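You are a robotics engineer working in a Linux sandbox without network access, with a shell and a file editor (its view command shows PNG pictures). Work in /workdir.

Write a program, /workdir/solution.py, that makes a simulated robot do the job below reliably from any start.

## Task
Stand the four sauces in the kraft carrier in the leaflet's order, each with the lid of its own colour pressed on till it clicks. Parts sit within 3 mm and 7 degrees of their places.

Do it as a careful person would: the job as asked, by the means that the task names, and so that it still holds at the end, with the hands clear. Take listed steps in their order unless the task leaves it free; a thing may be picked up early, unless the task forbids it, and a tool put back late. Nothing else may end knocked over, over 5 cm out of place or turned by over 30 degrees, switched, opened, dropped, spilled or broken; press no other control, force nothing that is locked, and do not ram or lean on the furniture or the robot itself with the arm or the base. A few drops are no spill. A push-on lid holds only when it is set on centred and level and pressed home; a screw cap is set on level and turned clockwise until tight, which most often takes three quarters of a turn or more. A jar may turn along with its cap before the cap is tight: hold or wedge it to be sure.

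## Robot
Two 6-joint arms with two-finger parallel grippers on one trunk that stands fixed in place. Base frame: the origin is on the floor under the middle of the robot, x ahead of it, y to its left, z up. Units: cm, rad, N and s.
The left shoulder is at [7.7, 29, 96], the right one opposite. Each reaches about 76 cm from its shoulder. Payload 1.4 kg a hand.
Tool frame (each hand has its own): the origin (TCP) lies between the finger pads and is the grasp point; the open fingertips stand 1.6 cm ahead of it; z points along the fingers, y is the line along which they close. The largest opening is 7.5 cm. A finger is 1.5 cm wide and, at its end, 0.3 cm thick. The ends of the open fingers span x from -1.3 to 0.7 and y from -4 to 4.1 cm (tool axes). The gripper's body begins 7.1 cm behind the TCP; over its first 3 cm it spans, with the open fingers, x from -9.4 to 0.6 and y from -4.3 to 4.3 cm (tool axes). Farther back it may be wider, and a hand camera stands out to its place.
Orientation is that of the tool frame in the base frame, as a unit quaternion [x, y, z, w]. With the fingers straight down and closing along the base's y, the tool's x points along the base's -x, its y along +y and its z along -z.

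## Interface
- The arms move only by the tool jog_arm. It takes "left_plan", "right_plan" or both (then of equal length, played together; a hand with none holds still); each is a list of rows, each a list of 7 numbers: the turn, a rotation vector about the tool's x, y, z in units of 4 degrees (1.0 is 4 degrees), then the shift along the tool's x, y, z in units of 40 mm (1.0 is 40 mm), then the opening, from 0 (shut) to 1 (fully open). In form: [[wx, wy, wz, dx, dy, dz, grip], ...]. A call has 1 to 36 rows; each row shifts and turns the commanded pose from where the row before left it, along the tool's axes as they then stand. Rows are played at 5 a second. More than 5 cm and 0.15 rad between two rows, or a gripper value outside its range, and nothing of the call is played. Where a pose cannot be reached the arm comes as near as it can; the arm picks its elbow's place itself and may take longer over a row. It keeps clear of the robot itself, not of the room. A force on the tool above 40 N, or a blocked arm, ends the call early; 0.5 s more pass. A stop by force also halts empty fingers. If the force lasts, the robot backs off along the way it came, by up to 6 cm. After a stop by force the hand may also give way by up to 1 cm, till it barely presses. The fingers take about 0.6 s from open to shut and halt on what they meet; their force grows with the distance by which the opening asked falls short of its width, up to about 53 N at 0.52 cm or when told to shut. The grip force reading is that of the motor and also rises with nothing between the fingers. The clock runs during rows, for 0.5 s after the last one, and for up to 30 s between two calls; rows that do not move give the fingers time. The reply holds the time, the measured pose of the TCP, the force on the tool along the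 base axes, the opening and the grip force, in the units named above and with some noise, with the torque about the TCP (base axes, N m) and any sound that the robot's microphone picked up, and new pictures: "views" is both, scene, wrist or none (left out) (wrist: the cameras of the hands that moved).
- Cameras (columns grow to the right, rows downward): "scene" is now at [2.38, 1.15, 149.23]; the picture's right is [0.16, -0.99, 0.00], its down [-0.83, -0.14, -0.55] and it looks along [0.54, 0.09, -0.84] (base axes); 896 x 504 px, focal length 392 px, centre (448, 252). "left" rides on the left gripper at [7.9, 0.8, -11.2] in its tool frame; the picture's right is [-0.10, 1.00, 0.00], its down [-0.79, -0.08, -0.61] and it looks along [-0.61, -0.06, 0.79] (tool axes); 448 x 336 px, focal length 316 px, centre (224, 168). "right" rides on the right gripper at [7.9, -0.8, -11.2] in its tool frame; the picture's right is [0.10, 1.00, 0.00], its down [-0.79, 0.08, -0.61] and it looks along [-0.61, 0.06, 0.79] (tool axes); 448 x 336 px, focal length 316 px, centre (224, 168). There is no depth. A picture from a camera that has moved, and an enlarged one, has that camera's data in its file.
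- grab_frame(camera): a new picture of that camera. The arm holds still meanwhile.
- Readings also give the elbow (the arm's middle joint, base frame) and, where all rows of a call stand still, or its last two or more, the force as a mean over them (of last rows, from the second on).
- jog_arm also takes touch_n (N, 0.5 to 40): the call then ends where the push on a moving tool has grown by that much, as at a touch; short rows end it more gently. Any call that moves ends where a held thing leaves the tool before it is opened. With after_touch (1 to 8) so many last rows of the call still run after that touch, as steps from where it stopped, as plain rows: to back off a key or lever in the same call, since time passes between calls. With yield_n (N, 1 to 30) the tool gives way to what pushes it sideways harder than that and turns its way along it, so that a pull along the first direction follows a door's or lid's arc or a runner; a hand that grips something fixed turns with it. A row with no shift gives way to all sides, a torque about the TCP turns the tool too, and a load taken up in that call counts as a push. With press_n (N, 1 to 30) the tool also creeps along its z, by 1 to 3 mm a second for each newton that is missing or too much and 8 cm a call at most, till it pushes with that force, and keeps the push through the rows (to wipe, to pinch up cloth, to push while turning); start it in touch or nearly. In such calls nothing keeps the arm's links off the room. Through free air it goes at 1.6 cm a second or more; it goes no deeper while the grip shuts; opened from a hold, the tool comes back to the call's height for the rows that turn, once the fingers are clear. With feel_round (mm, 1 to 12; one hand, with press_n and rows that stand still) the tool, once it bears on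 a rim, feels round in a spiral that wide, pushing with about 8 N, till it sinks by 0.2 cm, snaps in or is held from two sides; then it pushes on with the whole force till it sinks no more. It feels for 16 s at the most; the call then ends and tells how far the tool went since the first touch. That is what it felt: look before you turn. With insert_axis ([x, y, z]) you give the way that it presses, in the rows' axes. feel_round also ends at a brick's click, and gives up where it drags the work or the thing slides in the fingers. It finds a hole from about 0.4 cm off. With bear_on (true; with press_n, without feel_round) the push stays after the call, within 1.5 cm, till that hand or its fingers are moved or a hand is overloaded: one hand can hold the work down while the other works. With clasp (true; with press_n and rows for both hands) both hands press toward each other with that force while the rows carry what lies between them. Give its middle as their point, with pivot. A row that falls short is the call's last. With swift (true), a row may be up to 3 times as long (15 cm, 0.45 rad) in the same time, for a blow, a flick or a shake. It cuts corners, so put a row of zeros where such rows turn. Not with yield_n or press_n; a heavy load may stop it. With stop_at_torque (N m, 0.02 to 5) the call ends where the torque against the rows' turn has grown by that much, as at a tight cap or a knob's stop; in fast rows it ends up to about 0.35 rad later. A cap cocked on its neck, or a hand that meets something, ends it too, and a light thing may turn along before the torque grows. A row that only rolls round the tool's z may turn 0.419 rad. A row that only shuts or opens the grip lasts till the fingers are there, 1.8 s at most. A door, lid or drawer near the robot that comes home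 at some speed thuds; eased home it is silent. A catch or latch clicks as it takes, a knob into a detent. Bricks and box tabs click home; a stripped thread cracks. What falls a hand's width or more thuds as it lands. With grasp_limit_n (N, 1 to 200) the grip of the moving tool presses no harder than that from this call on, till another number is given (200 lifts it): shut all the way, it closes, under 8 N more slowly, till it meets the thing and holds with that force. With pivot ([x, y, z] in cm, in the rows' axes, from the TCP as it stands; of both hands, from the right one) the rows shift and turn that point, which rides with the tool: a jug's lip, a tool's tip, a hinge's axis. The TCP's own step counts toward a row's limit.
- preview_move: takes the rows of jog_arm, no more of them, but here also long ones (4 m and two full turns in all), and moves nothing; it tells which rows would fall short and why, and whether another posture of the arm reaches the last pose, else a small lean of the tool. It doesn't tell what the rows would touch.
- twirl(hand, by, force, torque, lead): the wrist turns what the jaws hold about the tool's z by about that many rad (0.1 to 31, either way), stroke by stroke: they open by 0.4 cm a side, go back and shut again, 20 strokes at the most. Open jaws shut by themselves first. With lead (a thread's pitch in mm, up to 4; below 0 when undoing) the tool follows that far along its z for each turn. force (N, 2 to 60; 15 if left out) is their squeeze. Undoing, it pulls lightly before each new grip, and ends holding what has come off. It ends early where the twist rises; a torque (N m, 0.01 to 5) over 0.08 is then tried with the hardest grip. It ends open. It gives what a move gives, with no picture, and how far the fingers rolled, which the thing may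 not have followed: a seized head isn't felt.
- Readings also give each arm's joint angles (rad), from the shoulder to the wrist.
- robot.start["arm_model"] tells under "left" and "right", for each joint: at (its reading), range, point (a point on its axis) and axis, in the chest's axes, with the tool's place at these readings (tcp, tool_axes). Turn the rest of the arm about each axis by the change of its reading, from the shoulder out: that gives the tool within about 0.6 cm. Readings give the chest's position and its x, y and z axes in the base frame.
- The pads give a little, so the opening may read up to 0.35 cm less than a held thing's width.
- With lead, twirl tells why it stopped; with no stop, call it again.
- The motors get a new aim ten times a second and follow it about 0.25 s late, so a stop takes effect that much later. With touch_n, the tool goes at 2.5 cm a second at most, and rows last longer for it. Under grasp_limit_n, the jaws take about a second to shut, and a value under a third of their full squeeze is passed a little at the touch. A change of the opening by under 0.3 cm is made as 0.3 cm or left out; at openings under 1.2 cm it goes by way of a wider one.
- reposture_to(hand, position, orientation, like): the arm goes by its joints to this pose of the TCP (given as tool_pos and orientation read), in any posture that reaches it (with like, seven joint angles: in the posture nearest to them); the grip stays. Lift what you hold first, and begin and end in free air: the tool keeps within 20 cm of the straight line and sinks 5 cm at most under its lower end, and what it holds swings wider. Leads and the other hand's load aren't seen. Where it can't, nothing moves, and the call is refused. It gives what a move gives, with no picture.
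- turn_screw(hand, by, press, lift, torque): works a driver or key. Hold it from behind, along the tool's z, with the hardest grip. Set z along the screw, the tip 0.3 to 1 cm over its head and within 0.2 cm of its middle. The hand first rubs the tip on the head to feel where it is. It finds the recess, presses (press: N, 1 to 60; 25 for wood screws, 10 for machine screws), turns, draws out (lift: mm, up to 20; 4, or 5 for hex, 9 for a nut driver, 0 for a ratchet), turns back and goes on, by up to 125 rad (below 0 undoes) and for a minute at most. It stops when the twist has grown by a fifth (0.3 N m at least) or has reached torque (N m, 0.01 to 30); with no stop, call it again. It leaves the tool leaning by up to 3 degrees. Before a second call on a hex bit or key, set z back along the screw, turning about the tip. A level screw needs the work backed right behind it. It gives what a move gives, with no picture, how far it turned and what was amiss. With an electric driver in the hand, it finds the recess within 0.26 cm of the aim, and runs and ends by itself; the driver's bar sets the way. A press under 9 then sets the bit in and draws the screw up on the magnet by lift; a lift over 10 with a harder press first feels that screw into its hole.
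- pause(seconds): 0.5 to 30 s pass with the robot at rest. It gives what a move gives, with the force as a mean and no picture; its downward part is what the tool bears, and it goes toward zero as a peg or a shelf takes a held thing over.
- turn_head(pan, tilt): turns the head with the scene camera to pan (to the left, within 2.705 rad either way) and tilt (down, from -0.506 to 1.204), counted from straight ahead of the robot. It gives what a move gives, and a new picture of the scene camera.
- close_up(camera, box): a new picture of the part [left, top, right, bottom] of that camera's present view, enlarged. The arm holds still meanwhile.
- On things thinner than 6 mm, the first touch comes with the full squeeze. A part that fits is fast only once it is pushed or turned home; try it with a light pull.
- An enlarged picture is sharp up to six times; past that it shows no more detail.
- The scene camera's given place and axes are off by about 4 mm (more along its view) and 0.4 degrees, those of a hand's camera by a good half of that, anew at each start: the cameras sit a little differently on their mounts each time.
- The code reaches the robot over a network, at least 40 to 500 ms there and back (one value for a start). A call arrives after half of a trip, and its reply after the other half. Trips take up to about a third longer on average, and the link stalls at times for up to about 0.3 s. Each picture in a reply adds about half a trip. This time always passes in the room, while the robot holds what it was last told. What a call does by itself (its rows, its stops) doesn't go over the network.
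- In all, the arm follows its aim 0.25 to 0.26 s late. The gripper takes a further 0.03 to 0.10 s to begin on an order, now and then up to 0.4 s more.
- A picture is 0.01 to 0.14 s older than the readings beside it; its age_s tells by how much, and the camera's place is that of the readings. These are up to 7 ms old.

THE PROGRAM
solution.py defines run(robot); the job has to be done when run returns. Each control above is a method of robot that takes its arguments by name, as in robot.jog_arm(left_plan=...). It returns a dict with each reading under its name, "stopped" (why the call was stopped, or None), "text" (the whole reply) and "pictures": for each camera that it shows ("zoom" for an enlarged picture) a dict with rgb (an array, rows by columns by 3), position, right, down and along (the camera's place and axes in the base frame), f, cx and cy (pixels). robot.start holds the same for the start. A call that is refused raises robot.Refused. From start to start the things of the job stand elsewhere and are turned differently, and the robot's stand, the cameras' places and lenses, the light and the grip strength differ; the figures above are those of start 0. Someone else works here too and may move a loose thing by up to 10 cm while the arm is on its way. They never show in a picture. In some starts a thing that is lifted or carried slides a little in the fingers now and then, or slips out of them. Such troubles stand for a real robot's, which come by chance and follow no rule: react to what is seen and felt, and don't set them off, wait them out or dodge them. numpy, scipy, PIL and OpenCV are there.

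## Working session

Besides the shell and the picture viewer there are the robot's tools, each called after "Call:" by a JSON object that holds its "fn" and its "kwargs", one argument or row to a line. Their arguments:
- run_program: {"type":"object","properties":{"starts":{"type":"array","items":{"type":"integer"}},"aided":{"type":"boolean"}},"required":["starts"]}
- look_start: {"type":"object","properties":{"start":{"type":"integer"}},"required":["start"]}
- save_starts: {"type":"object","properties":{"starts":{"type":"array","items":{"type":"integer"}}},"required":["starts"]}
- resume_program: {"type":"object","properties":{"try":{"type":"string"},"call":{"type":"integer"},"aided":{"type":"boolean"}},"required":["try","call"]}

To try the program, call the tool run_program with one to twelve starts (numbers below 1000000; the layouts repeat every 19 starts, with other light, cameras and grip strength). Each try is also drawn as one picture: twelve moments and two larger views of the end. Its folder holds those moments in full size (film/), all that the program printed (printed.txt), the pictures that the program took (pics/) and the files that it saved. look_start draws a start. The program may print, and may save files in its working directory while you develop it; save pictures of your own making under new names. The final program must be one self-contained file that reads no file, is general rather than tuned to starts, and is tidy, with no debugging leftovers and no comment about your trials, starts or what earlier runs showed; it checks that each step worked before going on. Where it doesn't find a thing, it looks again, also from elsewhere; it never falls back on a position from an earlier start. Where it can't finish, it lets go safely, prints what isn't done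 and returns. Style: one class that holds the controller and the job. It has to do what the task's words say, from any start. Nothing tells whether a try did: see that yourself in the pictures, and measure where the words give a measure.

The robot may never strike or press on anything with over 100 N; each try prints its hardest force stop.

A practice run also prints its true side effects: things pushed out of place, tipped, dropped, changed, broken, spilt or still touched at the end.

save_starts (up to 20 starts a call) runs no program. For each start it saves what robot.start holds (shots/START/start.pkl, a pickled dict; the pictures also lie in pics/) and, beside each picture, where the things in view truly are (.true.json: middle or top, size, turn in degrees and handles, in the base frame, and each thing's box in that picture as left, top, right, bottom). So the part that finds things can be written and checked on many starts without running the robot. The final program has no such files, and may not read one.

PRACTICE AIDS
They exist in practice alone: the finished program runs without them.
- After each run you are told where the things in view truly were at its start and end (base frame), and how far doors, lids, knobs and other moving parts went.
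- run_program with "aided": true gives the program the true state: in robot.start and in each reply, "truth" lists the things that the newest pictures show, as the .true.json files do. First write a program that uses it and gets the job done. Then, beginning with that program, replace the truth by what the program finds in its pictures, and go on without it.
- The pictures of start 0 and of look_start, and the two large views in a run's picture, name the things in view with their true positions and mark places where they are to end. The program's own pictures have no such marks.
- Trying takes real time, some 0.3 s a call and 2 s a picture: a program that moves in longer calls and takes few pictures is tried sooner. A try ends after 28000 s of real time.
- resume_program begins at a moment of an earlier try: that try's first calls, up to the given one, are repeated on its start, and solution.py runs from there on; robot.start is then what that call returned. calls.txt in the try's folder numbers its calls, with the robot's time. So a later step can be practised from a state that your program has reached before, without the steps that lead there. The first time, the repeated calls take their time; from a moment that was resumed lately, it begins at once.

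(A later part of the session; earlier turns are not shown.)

View /workdir/runs/028_start146/film.png

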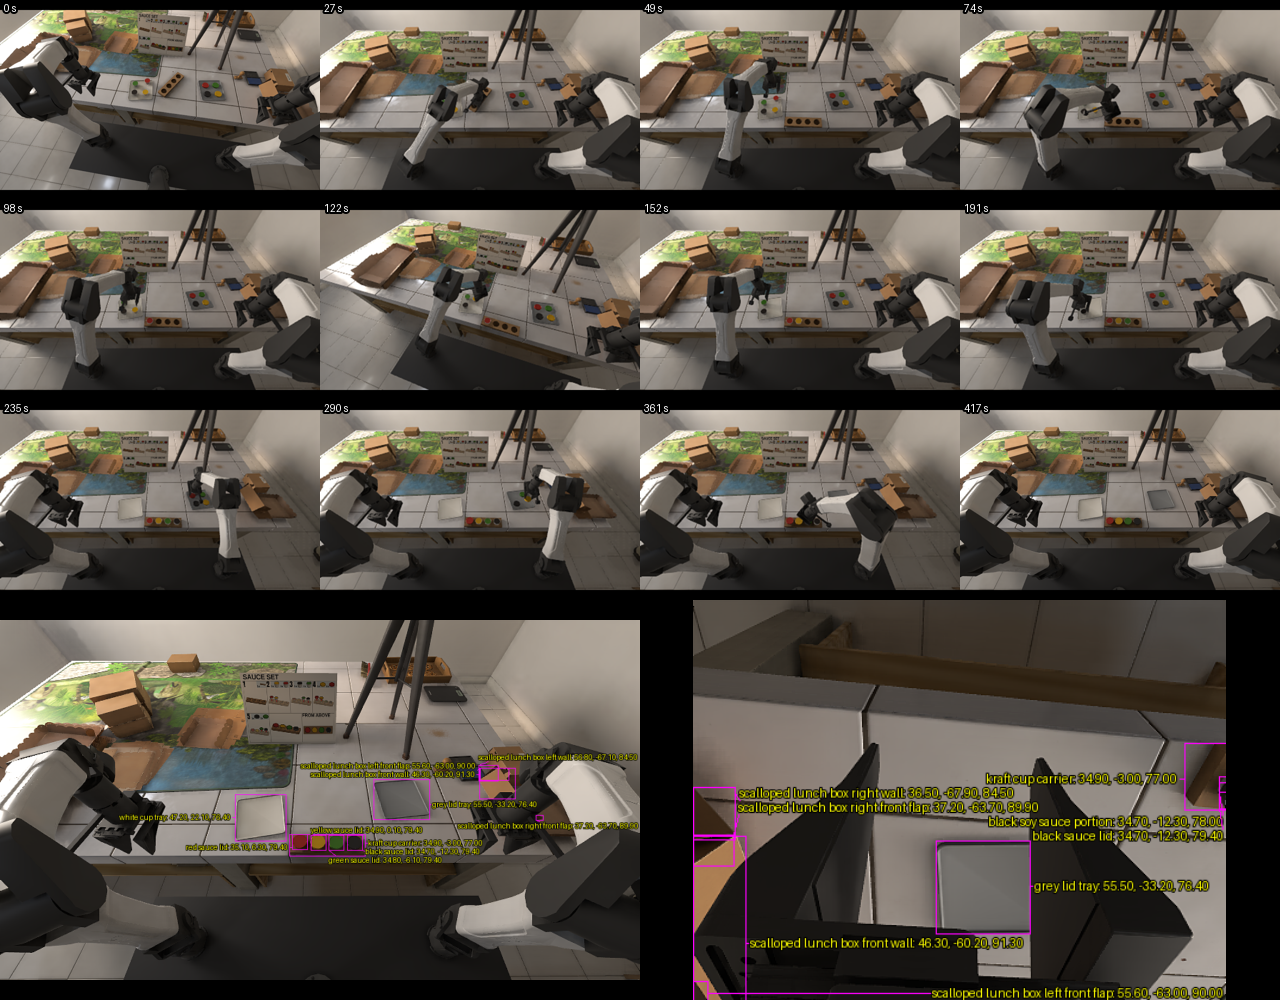

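Call:
{"fn": "run_program", "kwargs": {
  "starts": [148,149,150,151,152,153,154]
}}

```text
start 148: the program ran to its end; ended at 433 s after 252 calls; force stops 0; side effects: none; picture: runs/029_start148/film.png
truly, at the start (base frame, cm): kraft cup carrier middle [40.9, -7.0, 77.0], turned -172.0 degrees; red chilli sauce portion middle [39.2, 12.3, 78.1], turned -87.0 degrees; yellow mustard sauce portion middle [31.2, 11.8, 78.1], turned -87.0 degrees; green herb sauce portion middle [41.5, 21.9, 78.1], turned -170.0 degrees; black soy sauce portion middle [30.7, 19.8, 78.1], turned -87.0 degrees; red sauce lid middle [44.5, -31.1, 76.9], turned -70.0 degrees; yellow sauce lid middle [39.7, -41.3, 76.9], turned -70.0 degrees; green sauce lid middle [47.2, -38.6, 76.9], turned -70.0 degrees; black sauce lid middle [37.0, -33.8, 76.9], turned -70.0 degrees; white cup tray middle [35.0, 16.0, 76.4], turned -87.0 degrees; grey lid tray middle [42.1, -36.2, 76.4], turned -70.0 degrees
truly, at the end (base frame, cm): kraft cup carrier middle [39.7, -4.1, 77.0], turned -157.0 degrees; red chilli sauce portion middle [48.3, -0.3, 78.0], turned -151.0 degrees; yellow mustard sauce portion middle [42.6, -2.7, 78.0], turned -96.0 degrees; green herb sauce portion middle [36.9, -5.3, 78.0], turned -158.0 degrees; black soy sauce portion middle [31.2, -7.8, 78.0], turned -88.0 degrees; red sauce lid middle [48.3, -0.3, 79.4], turned -35.0 degrees; yellow sauce lid middle [42.6, -2.7, 79.4], turned -16.0 degrees; green sauce lid middle [36.9, -5.3, 79.4], turned -22.0 degrees; black sauce lid middle [31.2, -7.8, 79.4], turned -26.0 degrees; scalloped lunch box front wall middle [31.3, -65.2, 91.3], turned to 71.9 degrees (shut 0.0, open 90.0);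 grey lid tray middle [42.2, -35.8, 76.4], turned -71.0 degrees; white cup tray middle [35.0, 16.0, 76.4], turned -87.0 degrees; rubber stamp middle [55.5, -59.5, 79.9], turned -82.0 degrees
truly, parts that move: scalloped lunch box right wall turns from 0 (shut) to 90 (open) degrees: 69.4 at the start, 69.4 to 69.4 on the way, 69.4 at the end; scalloped lunch box front wall turns from 0 (shut) to 90 (open) degrees: 71.9 at the start, 71.9 to 71.9 on the way, 71.9 at the end; box blank right back flap turns from 0 (shut) to 90 (open) degrees: 0 at the start, 0 to 0 on the way, 0 at the end; fourth folded box blank left back flap turns from 0 (shut) to 90 (open) degrees: 0.5 at the start, 0.5 to 0.5 on the way, 0.5 at the end; box blank right skirt turns from 0 (shut) to 90 (open) degrees: 148.2 at the start, 148.2 to 148.2 on the way, 148.2 at the end; order box back wall turns from 0 (shut) to 90 (open) degrees: 90.7 at the start, 90.7 to 90.7 on the way, 90.7 at the end
All four sauces stand closed in order.

start 149: the program ran to its end; ended at 476 s after 264 calls; force stops 0; side effects: none; picture: runs/029_start149/film.png
truly, at the start (base frame, cm): kraft cup carrier middle [51.2, -2.5, 77.0], turned -86.0 degrees; red chilli sauce portion middle [41.9, 19.1, 78.1], turned -90.0 degrees; yellow mustard sauce portion middle [33.9, 19.1, 78.1], turned -90.0 degrees; green herb sauce portion middle [43.2, 28.8, 78.1], turned 84.0 degrees; black soy sauce portion middle [33.9, 27.1, 78.1], turned -90.0 degrees; red sauce lid middle [49.4, -25.3, 76.9], turned -74.0 degrees; yellow sauce lid middle [43.9, -35.2, 76.9], turned -74.0 degrees; green sauce lid middle [51.6, -33.0, 76.9], turned -74.0 degrees; black sauce lid middle [41.7,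 -27.5, 76.9], turned -74.0 degrees; scalloped lunch box right front flap middle [27.2, -63.7, 89.9], turned to 82.6 degrees (shut 0.0, open 90.0); scalloped lunch box front wall middle [36.3, -60.2, 91.3], turned to 71.9 degrees (shut 0.0, open 90.0); scalloped lunch box right wall middle [26.5, -67.9, 84.5], turned to 69.4 degrees (shut 0.0, open 90.0); scalloped lunch box left front flap middle [45.6, -62.9, 90.0], turned to 82.5 degrees (shut 0.0, open 90.0); white cup tray middle [37.9, 23.1, 76.4], turned -90.0 degrees; scalloped lunch box left wall middle [46.8, -67.1, 84.5], turned to 69.0 degrees (shut 0.0, open 90.0); grey lid tray middle [46.7, -30.3, 76.4], turned -74.0 degrees
truly, at the end (base frame, cm): kraft cup carrier middle [40.0, -0.9, 77.0], turned -89.0 degrees; green herb sauce portion middle [40.1, -4.0, 78.0], turned 25.0 degrees; black soy sauce portion middle [40.3, -10.2, 78.0], turned -178.0 degrees; red sauce lid middle [39.8, 8.3, 79.4], turned -27.0 degrees; yellow sauce lid middle [39.9, 2.2, 79.4], turned -5.0 degrees; green sauce lid middle [40.1, -4.0, 79.4], turned 0.0 degrees; black sauce lid middle [40.3, -10.2, 79.4], turned -15.0 degrees; scalloped lunch box front wall middle [36.3, -60.2, 91.3], turned to 71.9 degrees (shut 0.0, open 90.0); scalloped lunch box right front flap middle [27.2, -63.7, 89.9], turned to 82.6 degrees (shut 0.0, open 90.0); scalloped lunch box right wall middle [26.5, -67.9, 84.5], turned to 69.4 degrees (shut 0.0, open 90.0); scalloped lunch box middle [36.5, -65.3, 82.0], turned -178.0 degrees; scalloped lunch box left front flap middle [45.6, -62.9, 90.0], turned to 82.5 degrees (shut 0.0, open 90.0); white cup tray middle [37.9, 23.1, 76.4], turned -90.0 degrees; grey lid tray middle [47.0, -29.0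, 76.4], turned -75.0 degrees; scalloped lunch box left wall middle [46.8, -67.1, 84.5], turned to 69.0 degrees (shut 0.0, open 90.0); rubber stamp middle [60.5, -54.5, 79.9], turned -82.0 degrees
truly, parts that move: scalloped lunch box right front flap turns from 0 (shut) to 90 (open) degrees: 82.6 at the start, 82.6 to 82.6 on the way, 82.6 at the end; scalloped lunch box front wall turns from 0 (shut) to 90 (open) degrees: 71.9 at the start, 71.9 to 71.9 on the way, 71.9 at the end; scalloped lunch box right wall turns from 0 (shut) to 90 (open) degrees: 69.4 at the start, 69.4 to 69.4 on the way, 69.4 at the end; scalloped lunch box left front flap turns from 0 (shut) to 90 (open) degrees: 82.5 at the start, 82.5 to 82.5 on the way, 82.5 at the end; scalloped lunch box left wall turns from 0 (shut) to 90 (open) degrees: 69 at the start, 69 to 69 on the way, 69 at the end; scalloped lunch box left back flap turns from 0 (shut) to 90 (open) degrees: 77.5 at the start, 77.5 to 77.5 on the way, 77.5 at the end; box blank right back flap turns from 0 (shut) to 90 (open) degrees: 0 at the start, 0 to 0 on the way, 0 at the end
Trouble: the carrier has been moved
All four sauces stand closed in order.

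start 150: the program ran to its end; ended at 444 s after 258 calls; force stops 0; side effects: none; picture: runs/029_start150/film.png
truly, at the start (base frame, cm): kraft cup carrier middle [52.3, -7.2, 77.0], turned 153.0 degrees; red chilli sauce portion middle [47.7, 8.1, 78.1], turned -156.0 degrees; yellow mustard sauce portion middle [40.5, 9.9, 78.1], turned -93.0 degrees; green herb sauce portion middle [49.0, 17.4, 78.1], turned -93.0 degrees; black soy sauce portion middle [41.0, 17.9, 78.1], turned -93.0 degrees; red sauce lid middle [55.5, -37.7, 76.9], turned -84.0 degrees; yellow sauce lid middle [48.4, -46.5, 76.9], turned -84.0 degrees; green sauce lid middle [56.3, -45.6, 76.9], turned -84.0 degrees; black sauce lid middle [47.6, -38.5, 76.9], turned -84.0 degrees; grey lid tray middle [51.9, -42.1, 76.4], turned -84.0 degrees; white cup tray middle [44.7, 13.7, 76.4], turned -93.0 degrees; sixth folded box blank right back flap middle [55.4, 66.1, 77.2], turned to -0.3 degrees (shut 0.0, open 90.0); seventh folded box blank right back flap middle [55.6, 68.3, 77.6], turned to -0.1 degrees (shut 0.0, open 90.0)
truly, at the end (base frame, cm): kraft cup carrier middle [40.2, -6.7, 77.0], turned -145.0 degrees; red chilli sauce portion middle [47.8, -1.4, 78.0], turned 145.0 degrees; green herb sauce portion middle [37.6, -8.4, 78.0], turned -97.0 degrees; black soy sauce portion middle [32.5, -12.0, 78.0], turned 152.0 degrees; red sauce lid middle [47.8, -1.4, 79.4], turned -42.0 degrees; yellow sauce lid middle [42.7, -4.8, 79.4], turned -32.0 degrees; green sauce lid middle [37.6, -8.4, 79.4], turned -34.0 degrees; black sauce lid middle [32.5, -12.0, 79.4], turned -40.0 degrees; scalloped lunch box right front flap middle [32.2, -73.7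, 89.9], turned to 82.6 degrees (shut 0.0, open 90.0); scalloped lunch box front wall middle [41.3, -70.2, 91.3], turned to 71.9 degrees (shut 0.0, open 90.0); grey lid tray middle [51.9, -42.2, 76.4], turned -84.0 degrees; scalloped lunch box right wall middle [31.5, -77.9, 84.5], turned to 69.4 degrees (shut 0.0, open 90.0); white cup tray middle [44.7, 13.7, 76.4], turned -93.0 degrees; sixth folded box blank right back flap middle [55.4, 66.1, 77.2], turned to -0.3 degrees (shut 0.0, open 90.0)
truly, parts that move: sixth folded box blank right back flap turns from 0 (shut) to 90 (open) degrees: -0.3 at the start, -0.3 to -0.3 on the way, -0.3 at the end; seventh folded box blank right back flap turns from 0 (shut) to 90 (open) degrees: -0.1 at the start, -0.1 to -0.1 on the way, -0.1 at the end; scalloped lunch box right front flap turns from 0 (shut) to 90 (open) degrees: 82.6 at the start, 82.6 to 82.6 on the way, 82.6 at the end; scalloped lunch box front wall turns from 0 (shut) to 90 (open) degrees: 71.9 at the start, 71.9 to 71.9 on the way, 71.9 at the end; scalloped lunch box right wall turns from 0 (shut) to 90 (open) degrees: 69.4 at the start, 69.4 to 69.4 on the way, 69.4 at the end; box blank right back flap turns from 0 (shut) to 90 (open) degrees: 0 at the start, 0 to 0 on the way, 0 at the end
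All four sauces stand closed in order.

start 151: the program ran to its end; ended at 417 s after 260 calls; force stops 0; side effects: none; picture: runs/029_start151/film.png
truly, at the start (base frame, cm): kraft cup carrier middle [47.4, 3.0, 77.0], turned -179.0 degrees; red chilli sauce portion middle [41.5, 22.1, 78.1], turned -83.0 degrees; yellow mustard sauce portion middle [34.9, 22.5, 78.1], turned -82.0 degrees; green herb sauce portion middle [41.8, 31.5, 78.1], turned -82.0 degrees; black soy sauce portion middle [33.8, 30.4, 78.1], turned -82.0 degrees; red sauce lid middle [48.4, -22.3, 76.9], turned -82.0 degrees; yellow sauce lid middle [41.6, -31.3, 76.9], turned -82.0 degrees; green sauce lid middle [49.5, -30.2, 76.9], turned -82.0 degrees; black sauce lid middle [40.5, -23.4, 76.9], turned -82.0 degrees; scalloped lunch box front wall middle [36.3, -55.2, 91.3], turned to 71.9 degrees (shut 0.0, open 90.0); scalloped lunch box right front flap middle [27.2, -58.7, 89.9], turned to 82.6 degrees (shut 0.0, open 90.0); scalloped lunch box right wall middle [26.5, -62.9, 84.5], turned to 69.4 degrees (shut 0.0, open 90.0); scalloped lunch box left wall middle [46.8, -62.1, 84.5], turned to 69.0 degrees (shut 0.0, open 90.0); scalloped lunch box back wall middle [36.9, -70.4, 77.0], turned to 57.3 degrees (shut 0.0, open 90.0); grey lid tray middle [45.0, -26.8, 76.4], turned -82.0 degrees; white cup tray middle [38.3, 27.0, 76.4], turned -82.0 degrees
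truly, at the end (base frame, cm): kraft cup carrier middle [40.3, 5.1, 77.0], turned 151.0 degrees; green herb sauce portion middle [43.1, 3.6, 78.0], turned -153.0 degrees; black soy sauce portion middle [48.5, 0.6, 78.0], turned -146.0 degrees; red sauce lid middle [32.3, 9.7, 79.4], turned 7.0 degrees; yellow sauce lid middle [37.6, 6.6, 79.4], turned -77.0 degrees; green sauce lid middle [43.1, 3.6, 79.4], turned -71.0 degrees; black sauce lid middle [48.5, 0.6, 79.4], turned -89.0 degrees; scalloped lunch box right front flap middle [27.2, -58.7, 89.9], turned to 82.6 degrees (shut 0.0, open 90.0); scalloped lunch box front wall middle [36.3, -55.2, 91.3], turned to 71.9 degrees (shut 0.0, open 90.0); scalloped lunch box right wall middle [26.5, -62.9, 84.5], turned to 69.4 degrees (shut 0.0, open 90.0); scalloped lunch box middle [36.5, -60.3, 82.0], turned -178.0 degrees; white cup tray middle [38.3, 27.0, 76.4], turned -82.0 degrees; scalloped lunch box left wall middle [46.8, -62.1, 84.5], turned to 69.0 degrees (shut 0.0, open 90.0); grey lid tray middle [45.1, -26.4, 76.4], turned -81.0 degrees; scalloped lunch box left back flap middle [46.2, -69.1, 79.4], turned to 77.5 degrees (shut 0.0, open 90.0); rubber stamp middle [60.5, -49.5, 79.9], turned -82.0 degrees
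truly, parts that move: scalloped lunch box front wall turns from 0 (shut) to 90 (open) degrees: 71.9 at the start, 71.9 to 71.9 on the way, 71.9 at the end; scalloped lunch box right front flap turns from 0 (shut) to 90 (open) degrees: 82.6 at the start, 82.6 to 82.6 on the way, 82.6 at the end; scalloped lunch box right wall turns from 0 (shut) to 90 (open) degrees: 69.4 at the start, 69.4 to 69.4 on the way, 69.4 at the end; scalloped lunch box left wall turns from 0 (shut) to 90 (open) degrees: 69 at the start, 69 to 69 on the way, 69 at the end; scalloped lunch box back wall turns from 0 (shut) to 90 (open) degrees: 57.3 at the start, 57.3 to 57.3 on the way, 57.3 at the end; scalloped lunch box left back flap turns from 0 (shut) to 90 (open) degrees: 77.5 at the start, 77.5 to 77.5 on the way, 77.5 at the end
Trouble: the black cup is not where it was
All four sauces stand closed in order.

start 152: the program ran to its end; ended at 490 s after 250 calls; force stops 0; side effects: none; picture: runs/029_start152/film.png
truly, at the start (base frame, cm): kraft cup carrier middle [57.5, -0.3, 77.0], turned -93.0 degrees; red chilli sauce portion middle [53.5, 24.5, 78.1], turned -90.0 degrees; yellow mustard sauce portion middle [45.5, 24.5, 78.1], turned -90.0 degrees; green herb sauce portion middle [53.5, 32.5, 78.1], turned -90.0 degrees; black soy sauce portion middle [45.5, 32.5, 78.1], turned -90.0 degrees; red sauce lid middle [60.2, -23.0, 76.9], turned -101.0 degrees; yellow sauce lid middle [50.8, -29.4, 76.9], turned -101.0 degrees; green sauce lid middle [58.6, -30.9, 76.9], turned -101.0 degrees; black sauce lid middle [52.3, -21.5, 76.9], turned -101.0 degrees; grey lid tray middle [55.5, -26.2, 76.4], turned -101.0 degrees; white cup tray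 middle [49.5, 28.5, 76.4], turned -90.0 degrees
truly, at the end (base frame, cm): kraft cup carrier middle [40.8, -0.5, 77.0], turned -92.0 degrees; red chilli sauce portion middle [41.0, 8.7, 78.0], turned -146.0 degrees; yellow mustard sauce portion middle [40.9, 2.5, 78.0], turned -149.0 degrees; green herb sauce portion middle [40.6, -3.6, 78.0], turned -152.0 degrees; black soy sauce portion middle [40.5, -9.8, 78.0], turned -158.0 degrees; red sauce lid middle [41.0, 8.7, 79.4], turned -62.0 degrees; yellow sauce lid middle [40.9, 2.5, 79.4], turned -45.0 degrees; green sauce lid middle [40.6, -3.6, 79.4], turned -50.0 degrees; black sauce lid middle [40.5, -9.8, 79.4], turned -53.0 degrees; scalloped lunch box right front flap middle [37.2, -58.7, 89.9], turned to 82.6 degrees (shut 0.0, open 90.0); scalloped lunch box front wall middle [46.3, -55.2, 91.3], turned to 71.9 degrees (shut 0.0, open 90.0); scalloped lunch box right wall middle [36.5, -62.9, 84.5], turned to 69.4 degrees (shut 0.0, open 90.0); scalloped lunch box left front flap middle [55.6, -58.0, 90.0], turned to 82.5 degrees (shut 0.0, open 90.0); white cup tray middle [49.5, 28.5, 76.4], turned -90.0 degrees; scalloped lunch box left wall middle [56.8, -62.1, 84.5], turned to 69.0 degrees (shut 0.0, open 90.0); grey lid tray middle [55.8, -26.7, 76.4], turned -103.0 degrees
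truly, parts that move: scalloped lunch box front wall turns from 0 (shut) to 90 (open) degrees: 71.9 at the start, 71.9 to 71.9 on the way, 71.9 at the end; scalloped lunch box right wall turns from 0 (shut) to 90 (open) degrees: 69.4 at the start, 69.4 to 69.4 on the way, 69.4 at the end; scalloped lunch box left front flap turns from 0 (shut) to 90 (open) degrees: 82.5 at the start, 82.5 to 82.5 on the way, 82.5 at the end; scalloped lunch box left wall turns from 0 (shut) to 90 (open) degrees: 69 at the start, 69 to 69 on the way, 69 at the end; box blank right back flap turns from 0 (shut) to 90 (open) degrees: 0 at the start, 0 to 0 on the way, 0 at the end; scalloped lunch box left back flap turns from 0 (shut) to 90 (open) degrees: 77.5 at the start, 77.5 to 77.5 on the way, 77.5 at the end; scalloped lunch box right front flap turns from 0 (shut) to 90 (open) degrees: 82.6 at the start, 82.6 to 82.6 on the way, 82.6 at the end
All four sauces stand closed in order.

start 153: the program ran to its end; ended at 424 s after 264 calls; force stops 0; side effects: none; picture: runs/029_start153/film.png
truly, at the start (base frame, cm): kraft cup carrier middle [47.6, -1.0, 77.0], turned 29.0 degrees; red chilli sauce portion middle [45.1, 15.0, 78.1], turned -178.0 degrees; yellow mustard sauce portion middle [34.6, 17.9, 78.1], turned -90.0 degrees; green herb sauce portion middle [41.4, 22.0, 78.1], turned 132.0 degrees; black soy sauce portion middle [34.6, 25.9, 78.1], turned -90.0 degrees; red sauce lid middle [47.7, -26.8, 76.9], turned -91.0 degrees; yellow sauce lid middle [39.5, -34.7, 76.9], turned -91.0 degrees; green sauce lid middle [47.5, -34.8, 76.9], turned -91.0 degrees; black sauce lid middle [39.7, -26.7, 76.9], turned -91.0 degrees; white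 cup tray middle [38.6, 21.9, 76.4], turned -90.0 degrees; grey lid tray middle [43.6, -30.7, 76.4], turned -91.0 degrees
truly, at the end (base frame, cm): kraft cup carrier middle [40.4, -4.8, 77.0], turned 29.0 degrees; red chilli sauce portion middle [48.5, -0.3, 78.0], turned 129.0 degrees; yellow mustard sauce portion middle [43.2, -3.2, 78.0], turned -80.0 degrees; green herb sauce portion middle [37.8, -6.3, 78.0], turned 142.0 degrees; black soy sauce portion middle [32.3, -9.3, 78.0], turned 163.0 degrees; red sauce lid middle [48.5, -0.3, 79.4], turned -64.0 degrees; yellow sauce lid middle [43.2, -3.2, 79.4], turned -51.0 degrees; green sauce lid middle [37.8, -6.3, 79.4], turned -61.0 degrees; black sauce lid middle [32.3, -9.3, 79.4], turned -64.0 degrees; scalloped lunch box front wall middle [36.3, -60.2, 91.3], turned to 71.9 degrees (shut 0.0, open 90.0); scalloped lunch box right front flap middle [27.2, -63.7, 89.9], turned to 82.6 degrees (shut 0.0, open 90.0); scalloped lunch box right wall middle [26.5, -67.9, 84.5], turned to 69.4 degrees (shut 0.0, open 90.0); scalloped lunch box left front flap middle [45.6, -62.9, 90.0], turned to 82.5 degrees (shut 0.0, open 90.0); grey lid tray middle [43.7, -30.5, 76.4], turned -92.0 degrees; white cup tray middle [38.6, 21.9, 76.4], turned -90.0 degrees; scalloped lunch box left wall middle [46.8, -67.1, 84.5], turned to 69.0 degrees (shut 0.0, open 90.0)
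truly, parts that move: scalloped lunch box front wall turns from 0 (shut) to 90 (open) degrees: 71.9 at the start, 71.9 to 71.9 on the way, 71.9 at the end; scalloped lunch box right front flap turns from 0 (shut) to 90 (open) degrees: 82.6 at the start, 82.6 to 82.6 on the way, 82.6 at the end; scalloped lunch box right wall turns from 0 (shut) to 90 (open) degrees: 69.4 at the start, 69.4 to 69.4 on the way, 69.4 at the end; scalloped lunch box left front flap turns from 0 (shut) to 90 (open) degrees: 82.5 at the start, 82.5 to 82.5 on the way, 82.5 at the end; scalloped lunch box left wall turns from 0 (shut) to 90 (open) degrees: 69 at the start, 69 to 69 on the way, 69 at the end
Trouble: the green lid is not where it was
All four sauces stand closed in order.

start 154: the program ran to its end; ended at 435 s after 239 calls; force stops 0; side effects: none; picture: runs/029_start154/film.png
truly, at the start (base frame, cm): kraft cup carrier middle [44.8, 3.2, 77.0], turned -3.0 degrees; red chilli sauce portion middle [41.3, 24.2, 78.1], turned -85.0 degrees; yellow mustard sauce portion middle [33.4, 23.4, 78.1], turned -85.0 degrees; green herb sauce portion middle [40.6, 32.1, 78.1], turned -85.0 degrees; black soy sauce portion middle [32.6, 31.4, 78.1], turned -85.0 degrees; red sauce lid middle [48.9, -23.5, 76.9], turned -94.0 degrees; yellow sauce lid middle [40.4, -30.9, 76.9], turned -94.0 degrees; green sauce lid middle [48.3, -31.5, 76.9], turned -94.0 degrees; black sauce lid middle [41.0, -22.9, 76.9], turned -94.0 degrees; white cup tray middle [37.0, 27.8, 76.4], turned -85.0 degrees; grey lid tray middle [44.7, -27.2, 76.4], turned -94.0 degrees
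truly, at the end (base frame, cm): kraft cup carrier middle [40.0, 4.8, 77.0], turned -31.0 degrees; yellow mustard sauce portion middle [37.4, 6.3, 78.0], turned -141.0 degrees; green herb sauce portion middle [42.6, 3.2, 78.0], turned -156.0 degrees; black soy sauce portion middle [48.0, 0.0, 78.0], turned -140.0 degrees; red sauce lid middle [31.9, 9.6, 79.4], turned -1.0 degrees; yellow sauce lid middle [37.4, 6.3, 79.4], turned -87.0 degrees; green sauce lid middle [42.6, 3.2, 79.4], turned -110.0 degrees; black sauce lid middle [48.0, 0.0, 79.4], turned -99.0 degrees; scalloped lunch box right front flap middle [27.2, -58.7, 89.9], turned to 82.6 degrees (shut 0.0, open 90.0); scalloped lunch box front wall middle [36.3, -55.2, 91.3], turned to 71.9 degrees (shut 0.0, open 90.0); scalloped lunch box right wall middle [26.5, -62.9, 84.5], turned to 69.4 degrees (shut 0.0, open 90.0); scalloped lunch box middle [36.5, -60.3, 82.0], turned -178.0 degrees; scalloped lunch box left front flap middle [45.6, -57.9, 90.0], turned to 82.5 degrees (shut 0.0, open 90.0); white cup tray middle [37.0, 27.8, 76.4], turned -85.0 degrees; scalloped lunch box left wall middle [46.8, -62.1, 84.5], turned to 69.0 degrees (shut 0.0, open 90.0); grey lid tray middle [44.8, -27.1, 76.4], turned -93.0 degrees
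truly, parts that move: scalloped lunch box right wall turns from 0 (shut) to 90 (open) degrees: 69.4 at the start, 69.4 to 69.4 on the way, 69.4 at the end; scalloped lunch box right front flap turns from 0 (shut) to 90 (open) degrees: 82.6 at the start, 82.6 to 82.6 on the way, 82.6 at the end; scalloped lunch box front wall turns from 0 (shut) to 90 (open) degrees: 71.9 at the start, 71.9 to 71.9 on the way, 71.9 at the end; scalloped lunch box left front flap turns from 0 (shut) to 90 (open) degrees: 82.5 at the start, 82.5 to 82.5 on the way, 82.5 at the end; scalloped lunch box left wall turns from 0 (shut) to 90 (open) degrees: 69 at the start, 69 to 69 on the way, 69 at the end
All four sauces stand closed in order.
```

```bash
cd /workdir
python3 - <<'E'
import numpy as np
ends={
148:(39.7,-4.1,-157,48.3,-0.3,42.6,-2.7,36.9,-5.3,31.2,-7.8),
149:(40.0,-0.9,-89,39.8,8.3,39.9,2.2,40.1,-4.0,40.3,-10.2),
150:(40.2,-6.7,-145,47.8,-1.4,42.7,-4.8,37.6,-8.4,32.5,-12.0),
151:(40.3,5.1,151,32.3,9.7,37.6,6.6,43.1,3.6,48.5,0.6),
152:(40.8,-0.5,-92,41.0,8.7,40.9,2.5,40.6,-3.6,40.5,-9.8),
153:(40.4,-4.8,29,48.5,-0.3,43.2,-3.2,37.8,-6.3,32.3,-9.3),
154:(40.0,4.8,-31,31.9,9.6,37.4,6.3,42.6,3.2,48.0,0.0)}
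for s,e in ends.items():
    c=np.array(e[:2]); a=np.radians(e[2]); u=np.array([np.cos(a),np.sin(a)]); L=np.array(e[3:]).reshape(4,2)
    if (L[3]-L[0])@u<0: u=-u
    print(s,np.round(10*np.linalg.norm(L-c-np.outer([-9.3,-3.1,3.1,9.3],u),axis=1),1),'mm; red left of black:',L[0,1]>L[3,1])
E
for d in runs/028_start* runs/029_start*; do echo "$d same=$(cmp -s $d/solution.py solution.py && echo y) troubles=$(grep -c Trouble $d/printed.txt) snaps=$(grep -ci snap $d/calls.txt) thuds=$(grep -ci thud $d/calls.txt)"; done; head -4 runs/029_start153/calls.txt | cut -c1-200; grep -n "#" solution.py | grep -v -- "-----" | cut -c1-130
```

```text
148 [1.7 1.9 0.5 0.9] mm; red left of black: True
149 [1.1 0.5 0.5 1.4] mm; red left of black: True
150 [0.4 1.3 1.  0.9] mm; red left of black: True
151 [1.6 0.1 0.9 0.7] mm; red left of black: True
152 [1.6 1.  0.9 0.3] mm; red left of black: True
153 [0.4 1.3 1.1 0.4] mm; red left of black: True
154 [1.3 1.1 0.6 0.3] mm; red left of black: True
runs/028_start136 same=y troubles=0 snaps=0 thuds=0
runs/028_start137 same=y troubles=0 snaps=0 thuds=0
runs/028_start138 same=y troubles=0 snaps=0 thuds=0
runs/028_start139 same=y troubles=1 snaps=0 thuds=0
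runs/028_start140 same=y troubles=0 snaps=0 thuds=0
runs/028_start141 same=y troubles=0 snaps=0 thuds=0
runs/028_start142 same=y troubles=0 snaps=0 thuds=0
runs/028_start143 same=y troubles=0 snaps=0 thuds=0
runs/028_start144 same=y troubles=0 snaps=0 thuds=0
runs/028_start145 same=y troubles=1 snaps=0 thuds=0
runs/028_start146 same=y troubles=1 snaps=0 thuds=0
runs/028_start147 same=y troubles=0 snaps=0 thuds=0
runs/029_start148 same=y troubles=0 snaps=0 thuds=0
runs/029_start149 same=y troubles=1 snaps=0 thuds=0
runs/029_start150 same=y troubles=0 snaps=0 thuds=0
runs/029_start151 same=y troubles=1 snaps=0 thuds=0
runs/029_start152 same=y troubles=0 snaps=0 thuds=0
runs/029_start153 same=y troubles=1 snaps=0 thuds=0
runs/029_start154 same=y troubles=0 snaps=0 thuds=0
1 3.5 s jog_arm
2 6.5 s jog_arm
3 7.6 s turn_head
4 7.8 s close_up
18:# The things. A cup's origin is the middle of its rim, a lid's the middle of its lower edge and
19:# the carrier's the middle of its top face. Rings are (radius, height).
36:# The hand, in tool axes: a finger's corners as (x, thickness, z), the body's front face and the
37:# camera's outer end.
182:# An outline is what a thing's edges look like from an eye given in the thing's own frame: points,
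183:# their tangents (the thing lies to their left) and the tint that falls off across each edge,
184:# followed by how much a change of any other tint counts there.
510:# Where a thing is taken: the point of the tool, and that point's height over the thing's origin.
514:# The way from a hand's camera to its fingers in tool axes, and the ways to the room's lamps.
848:        # The carrier stands on the table; that tells how far the camera is off along its view.
```

View /workdir/runs/029_start153/film/11_424s.png

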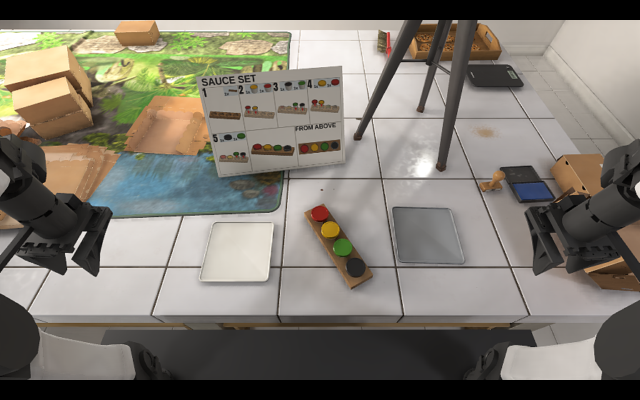

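```bash
cd /workdir && cmp solution.py dev/final_v028.py && echo "identical to tested build" && python3 -c "import ast;t=ast.parse(open('solution.py').read());print([ (type(n).__name__, n.name) for n in t.body if isinstance(n,(ast.ClassDef,ast.FunctionDef))])" && wc -l solution.py && grep -nE "open\(|pickle|imwrite|np\.save|np\.load|truth" solution.py; ls runs | tail -22
```

```text
identical to tested build
[('FunctionDef', 'turn'), ('FunctionDef', 'turn_vector'), ('FunctionDef', 'upright'), ('FunctionDef', 'lifted'), ('FunctionDef', 'yaw_of'), ('FunctionDef', 'wrapped'), ('FunctionDef', 'lean_of'), ('FunctionDef', 'placed'), ('FunctionDef', 'relative'), ('FunctionDef', 'composed'), ('FunctionDef', 'compass'), ('FunctionDef', 'rectangle'), ('FunctionDef', 'body_points'), ('FunctionDef', 'seat_of'), ('FunctionDef', 'outside_box'), ('FunctionDef', 'make_view'), ('FunctionDef', 'project'), ('FunctionDef', 'sample'), ('FunctionDef', 'in_sight'), ('FunctionDef', 'hidden'), ('FunctionDef', 'likeness'), ('FunctionDef', 'round_outline'), ('FunctionDef', 'carrier_outline'), ('FunctionDef', 'traced'), ('FunctionDef', 'search'), ('FunctionDef', 'find_edges'), ('FunctionDef', 'refine'), ('FunctionDef', 'locate'), ('FunctionDef', 'support'), ('FunctionDef', 'colour_of'), ('FunctionDef', 'from_above'), ('FunctionDef', 'stencil'), ('FunctionDef', 'contrast'), ('FunctionDef', 'peaks'), ('FunctionDef', 'spot_carrier'), ('FunctionDef', 'spot_colour'), ('FunctionDef', 'behind_spot'), ('FunctionDef', 'loose_thing'), ('FunctionDef', 'askew_thing'), ('FunctionDef', 'seated_thing'), ('FunctionDef', 'spot_tray'), ('FunctionDef', 'spot_table_edge'), ('FunctionDef', 'read_order'), ('FunctionDef', 'make_chain'), ('FunctionDef', 'forward'), ('FunctionDef', 'inverse'), ('FunctionDef', 'give_of'),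 ('FunctionDef', 'reaches'), ('FunctionDef', 'tool_axes'), ('FunctionDef', 'glare_on_sauce'), ('FunctionDef', 'aimed_off'), ('FunctionDef', 'grasp_pose'), ('FunctionDef', 'finger_tips'), ('FunctionDef', 'carrier_opening'), ('FunctionDef', 'carrier_holds'), ('ClassDef', 'SauceJob'), ('FunctionDef', 'run')]
1321 solution.py
027_start123
027_start124
027_start125
028_start136
028_start137
028_start138
028_start139
028_start140
028_start141
028_start142
028_start143
028_start144
028_start145
028_start146
028_start147
029_start148
029_start149
029_start150
029_start151
029_start152
029_start153
029_start154
```

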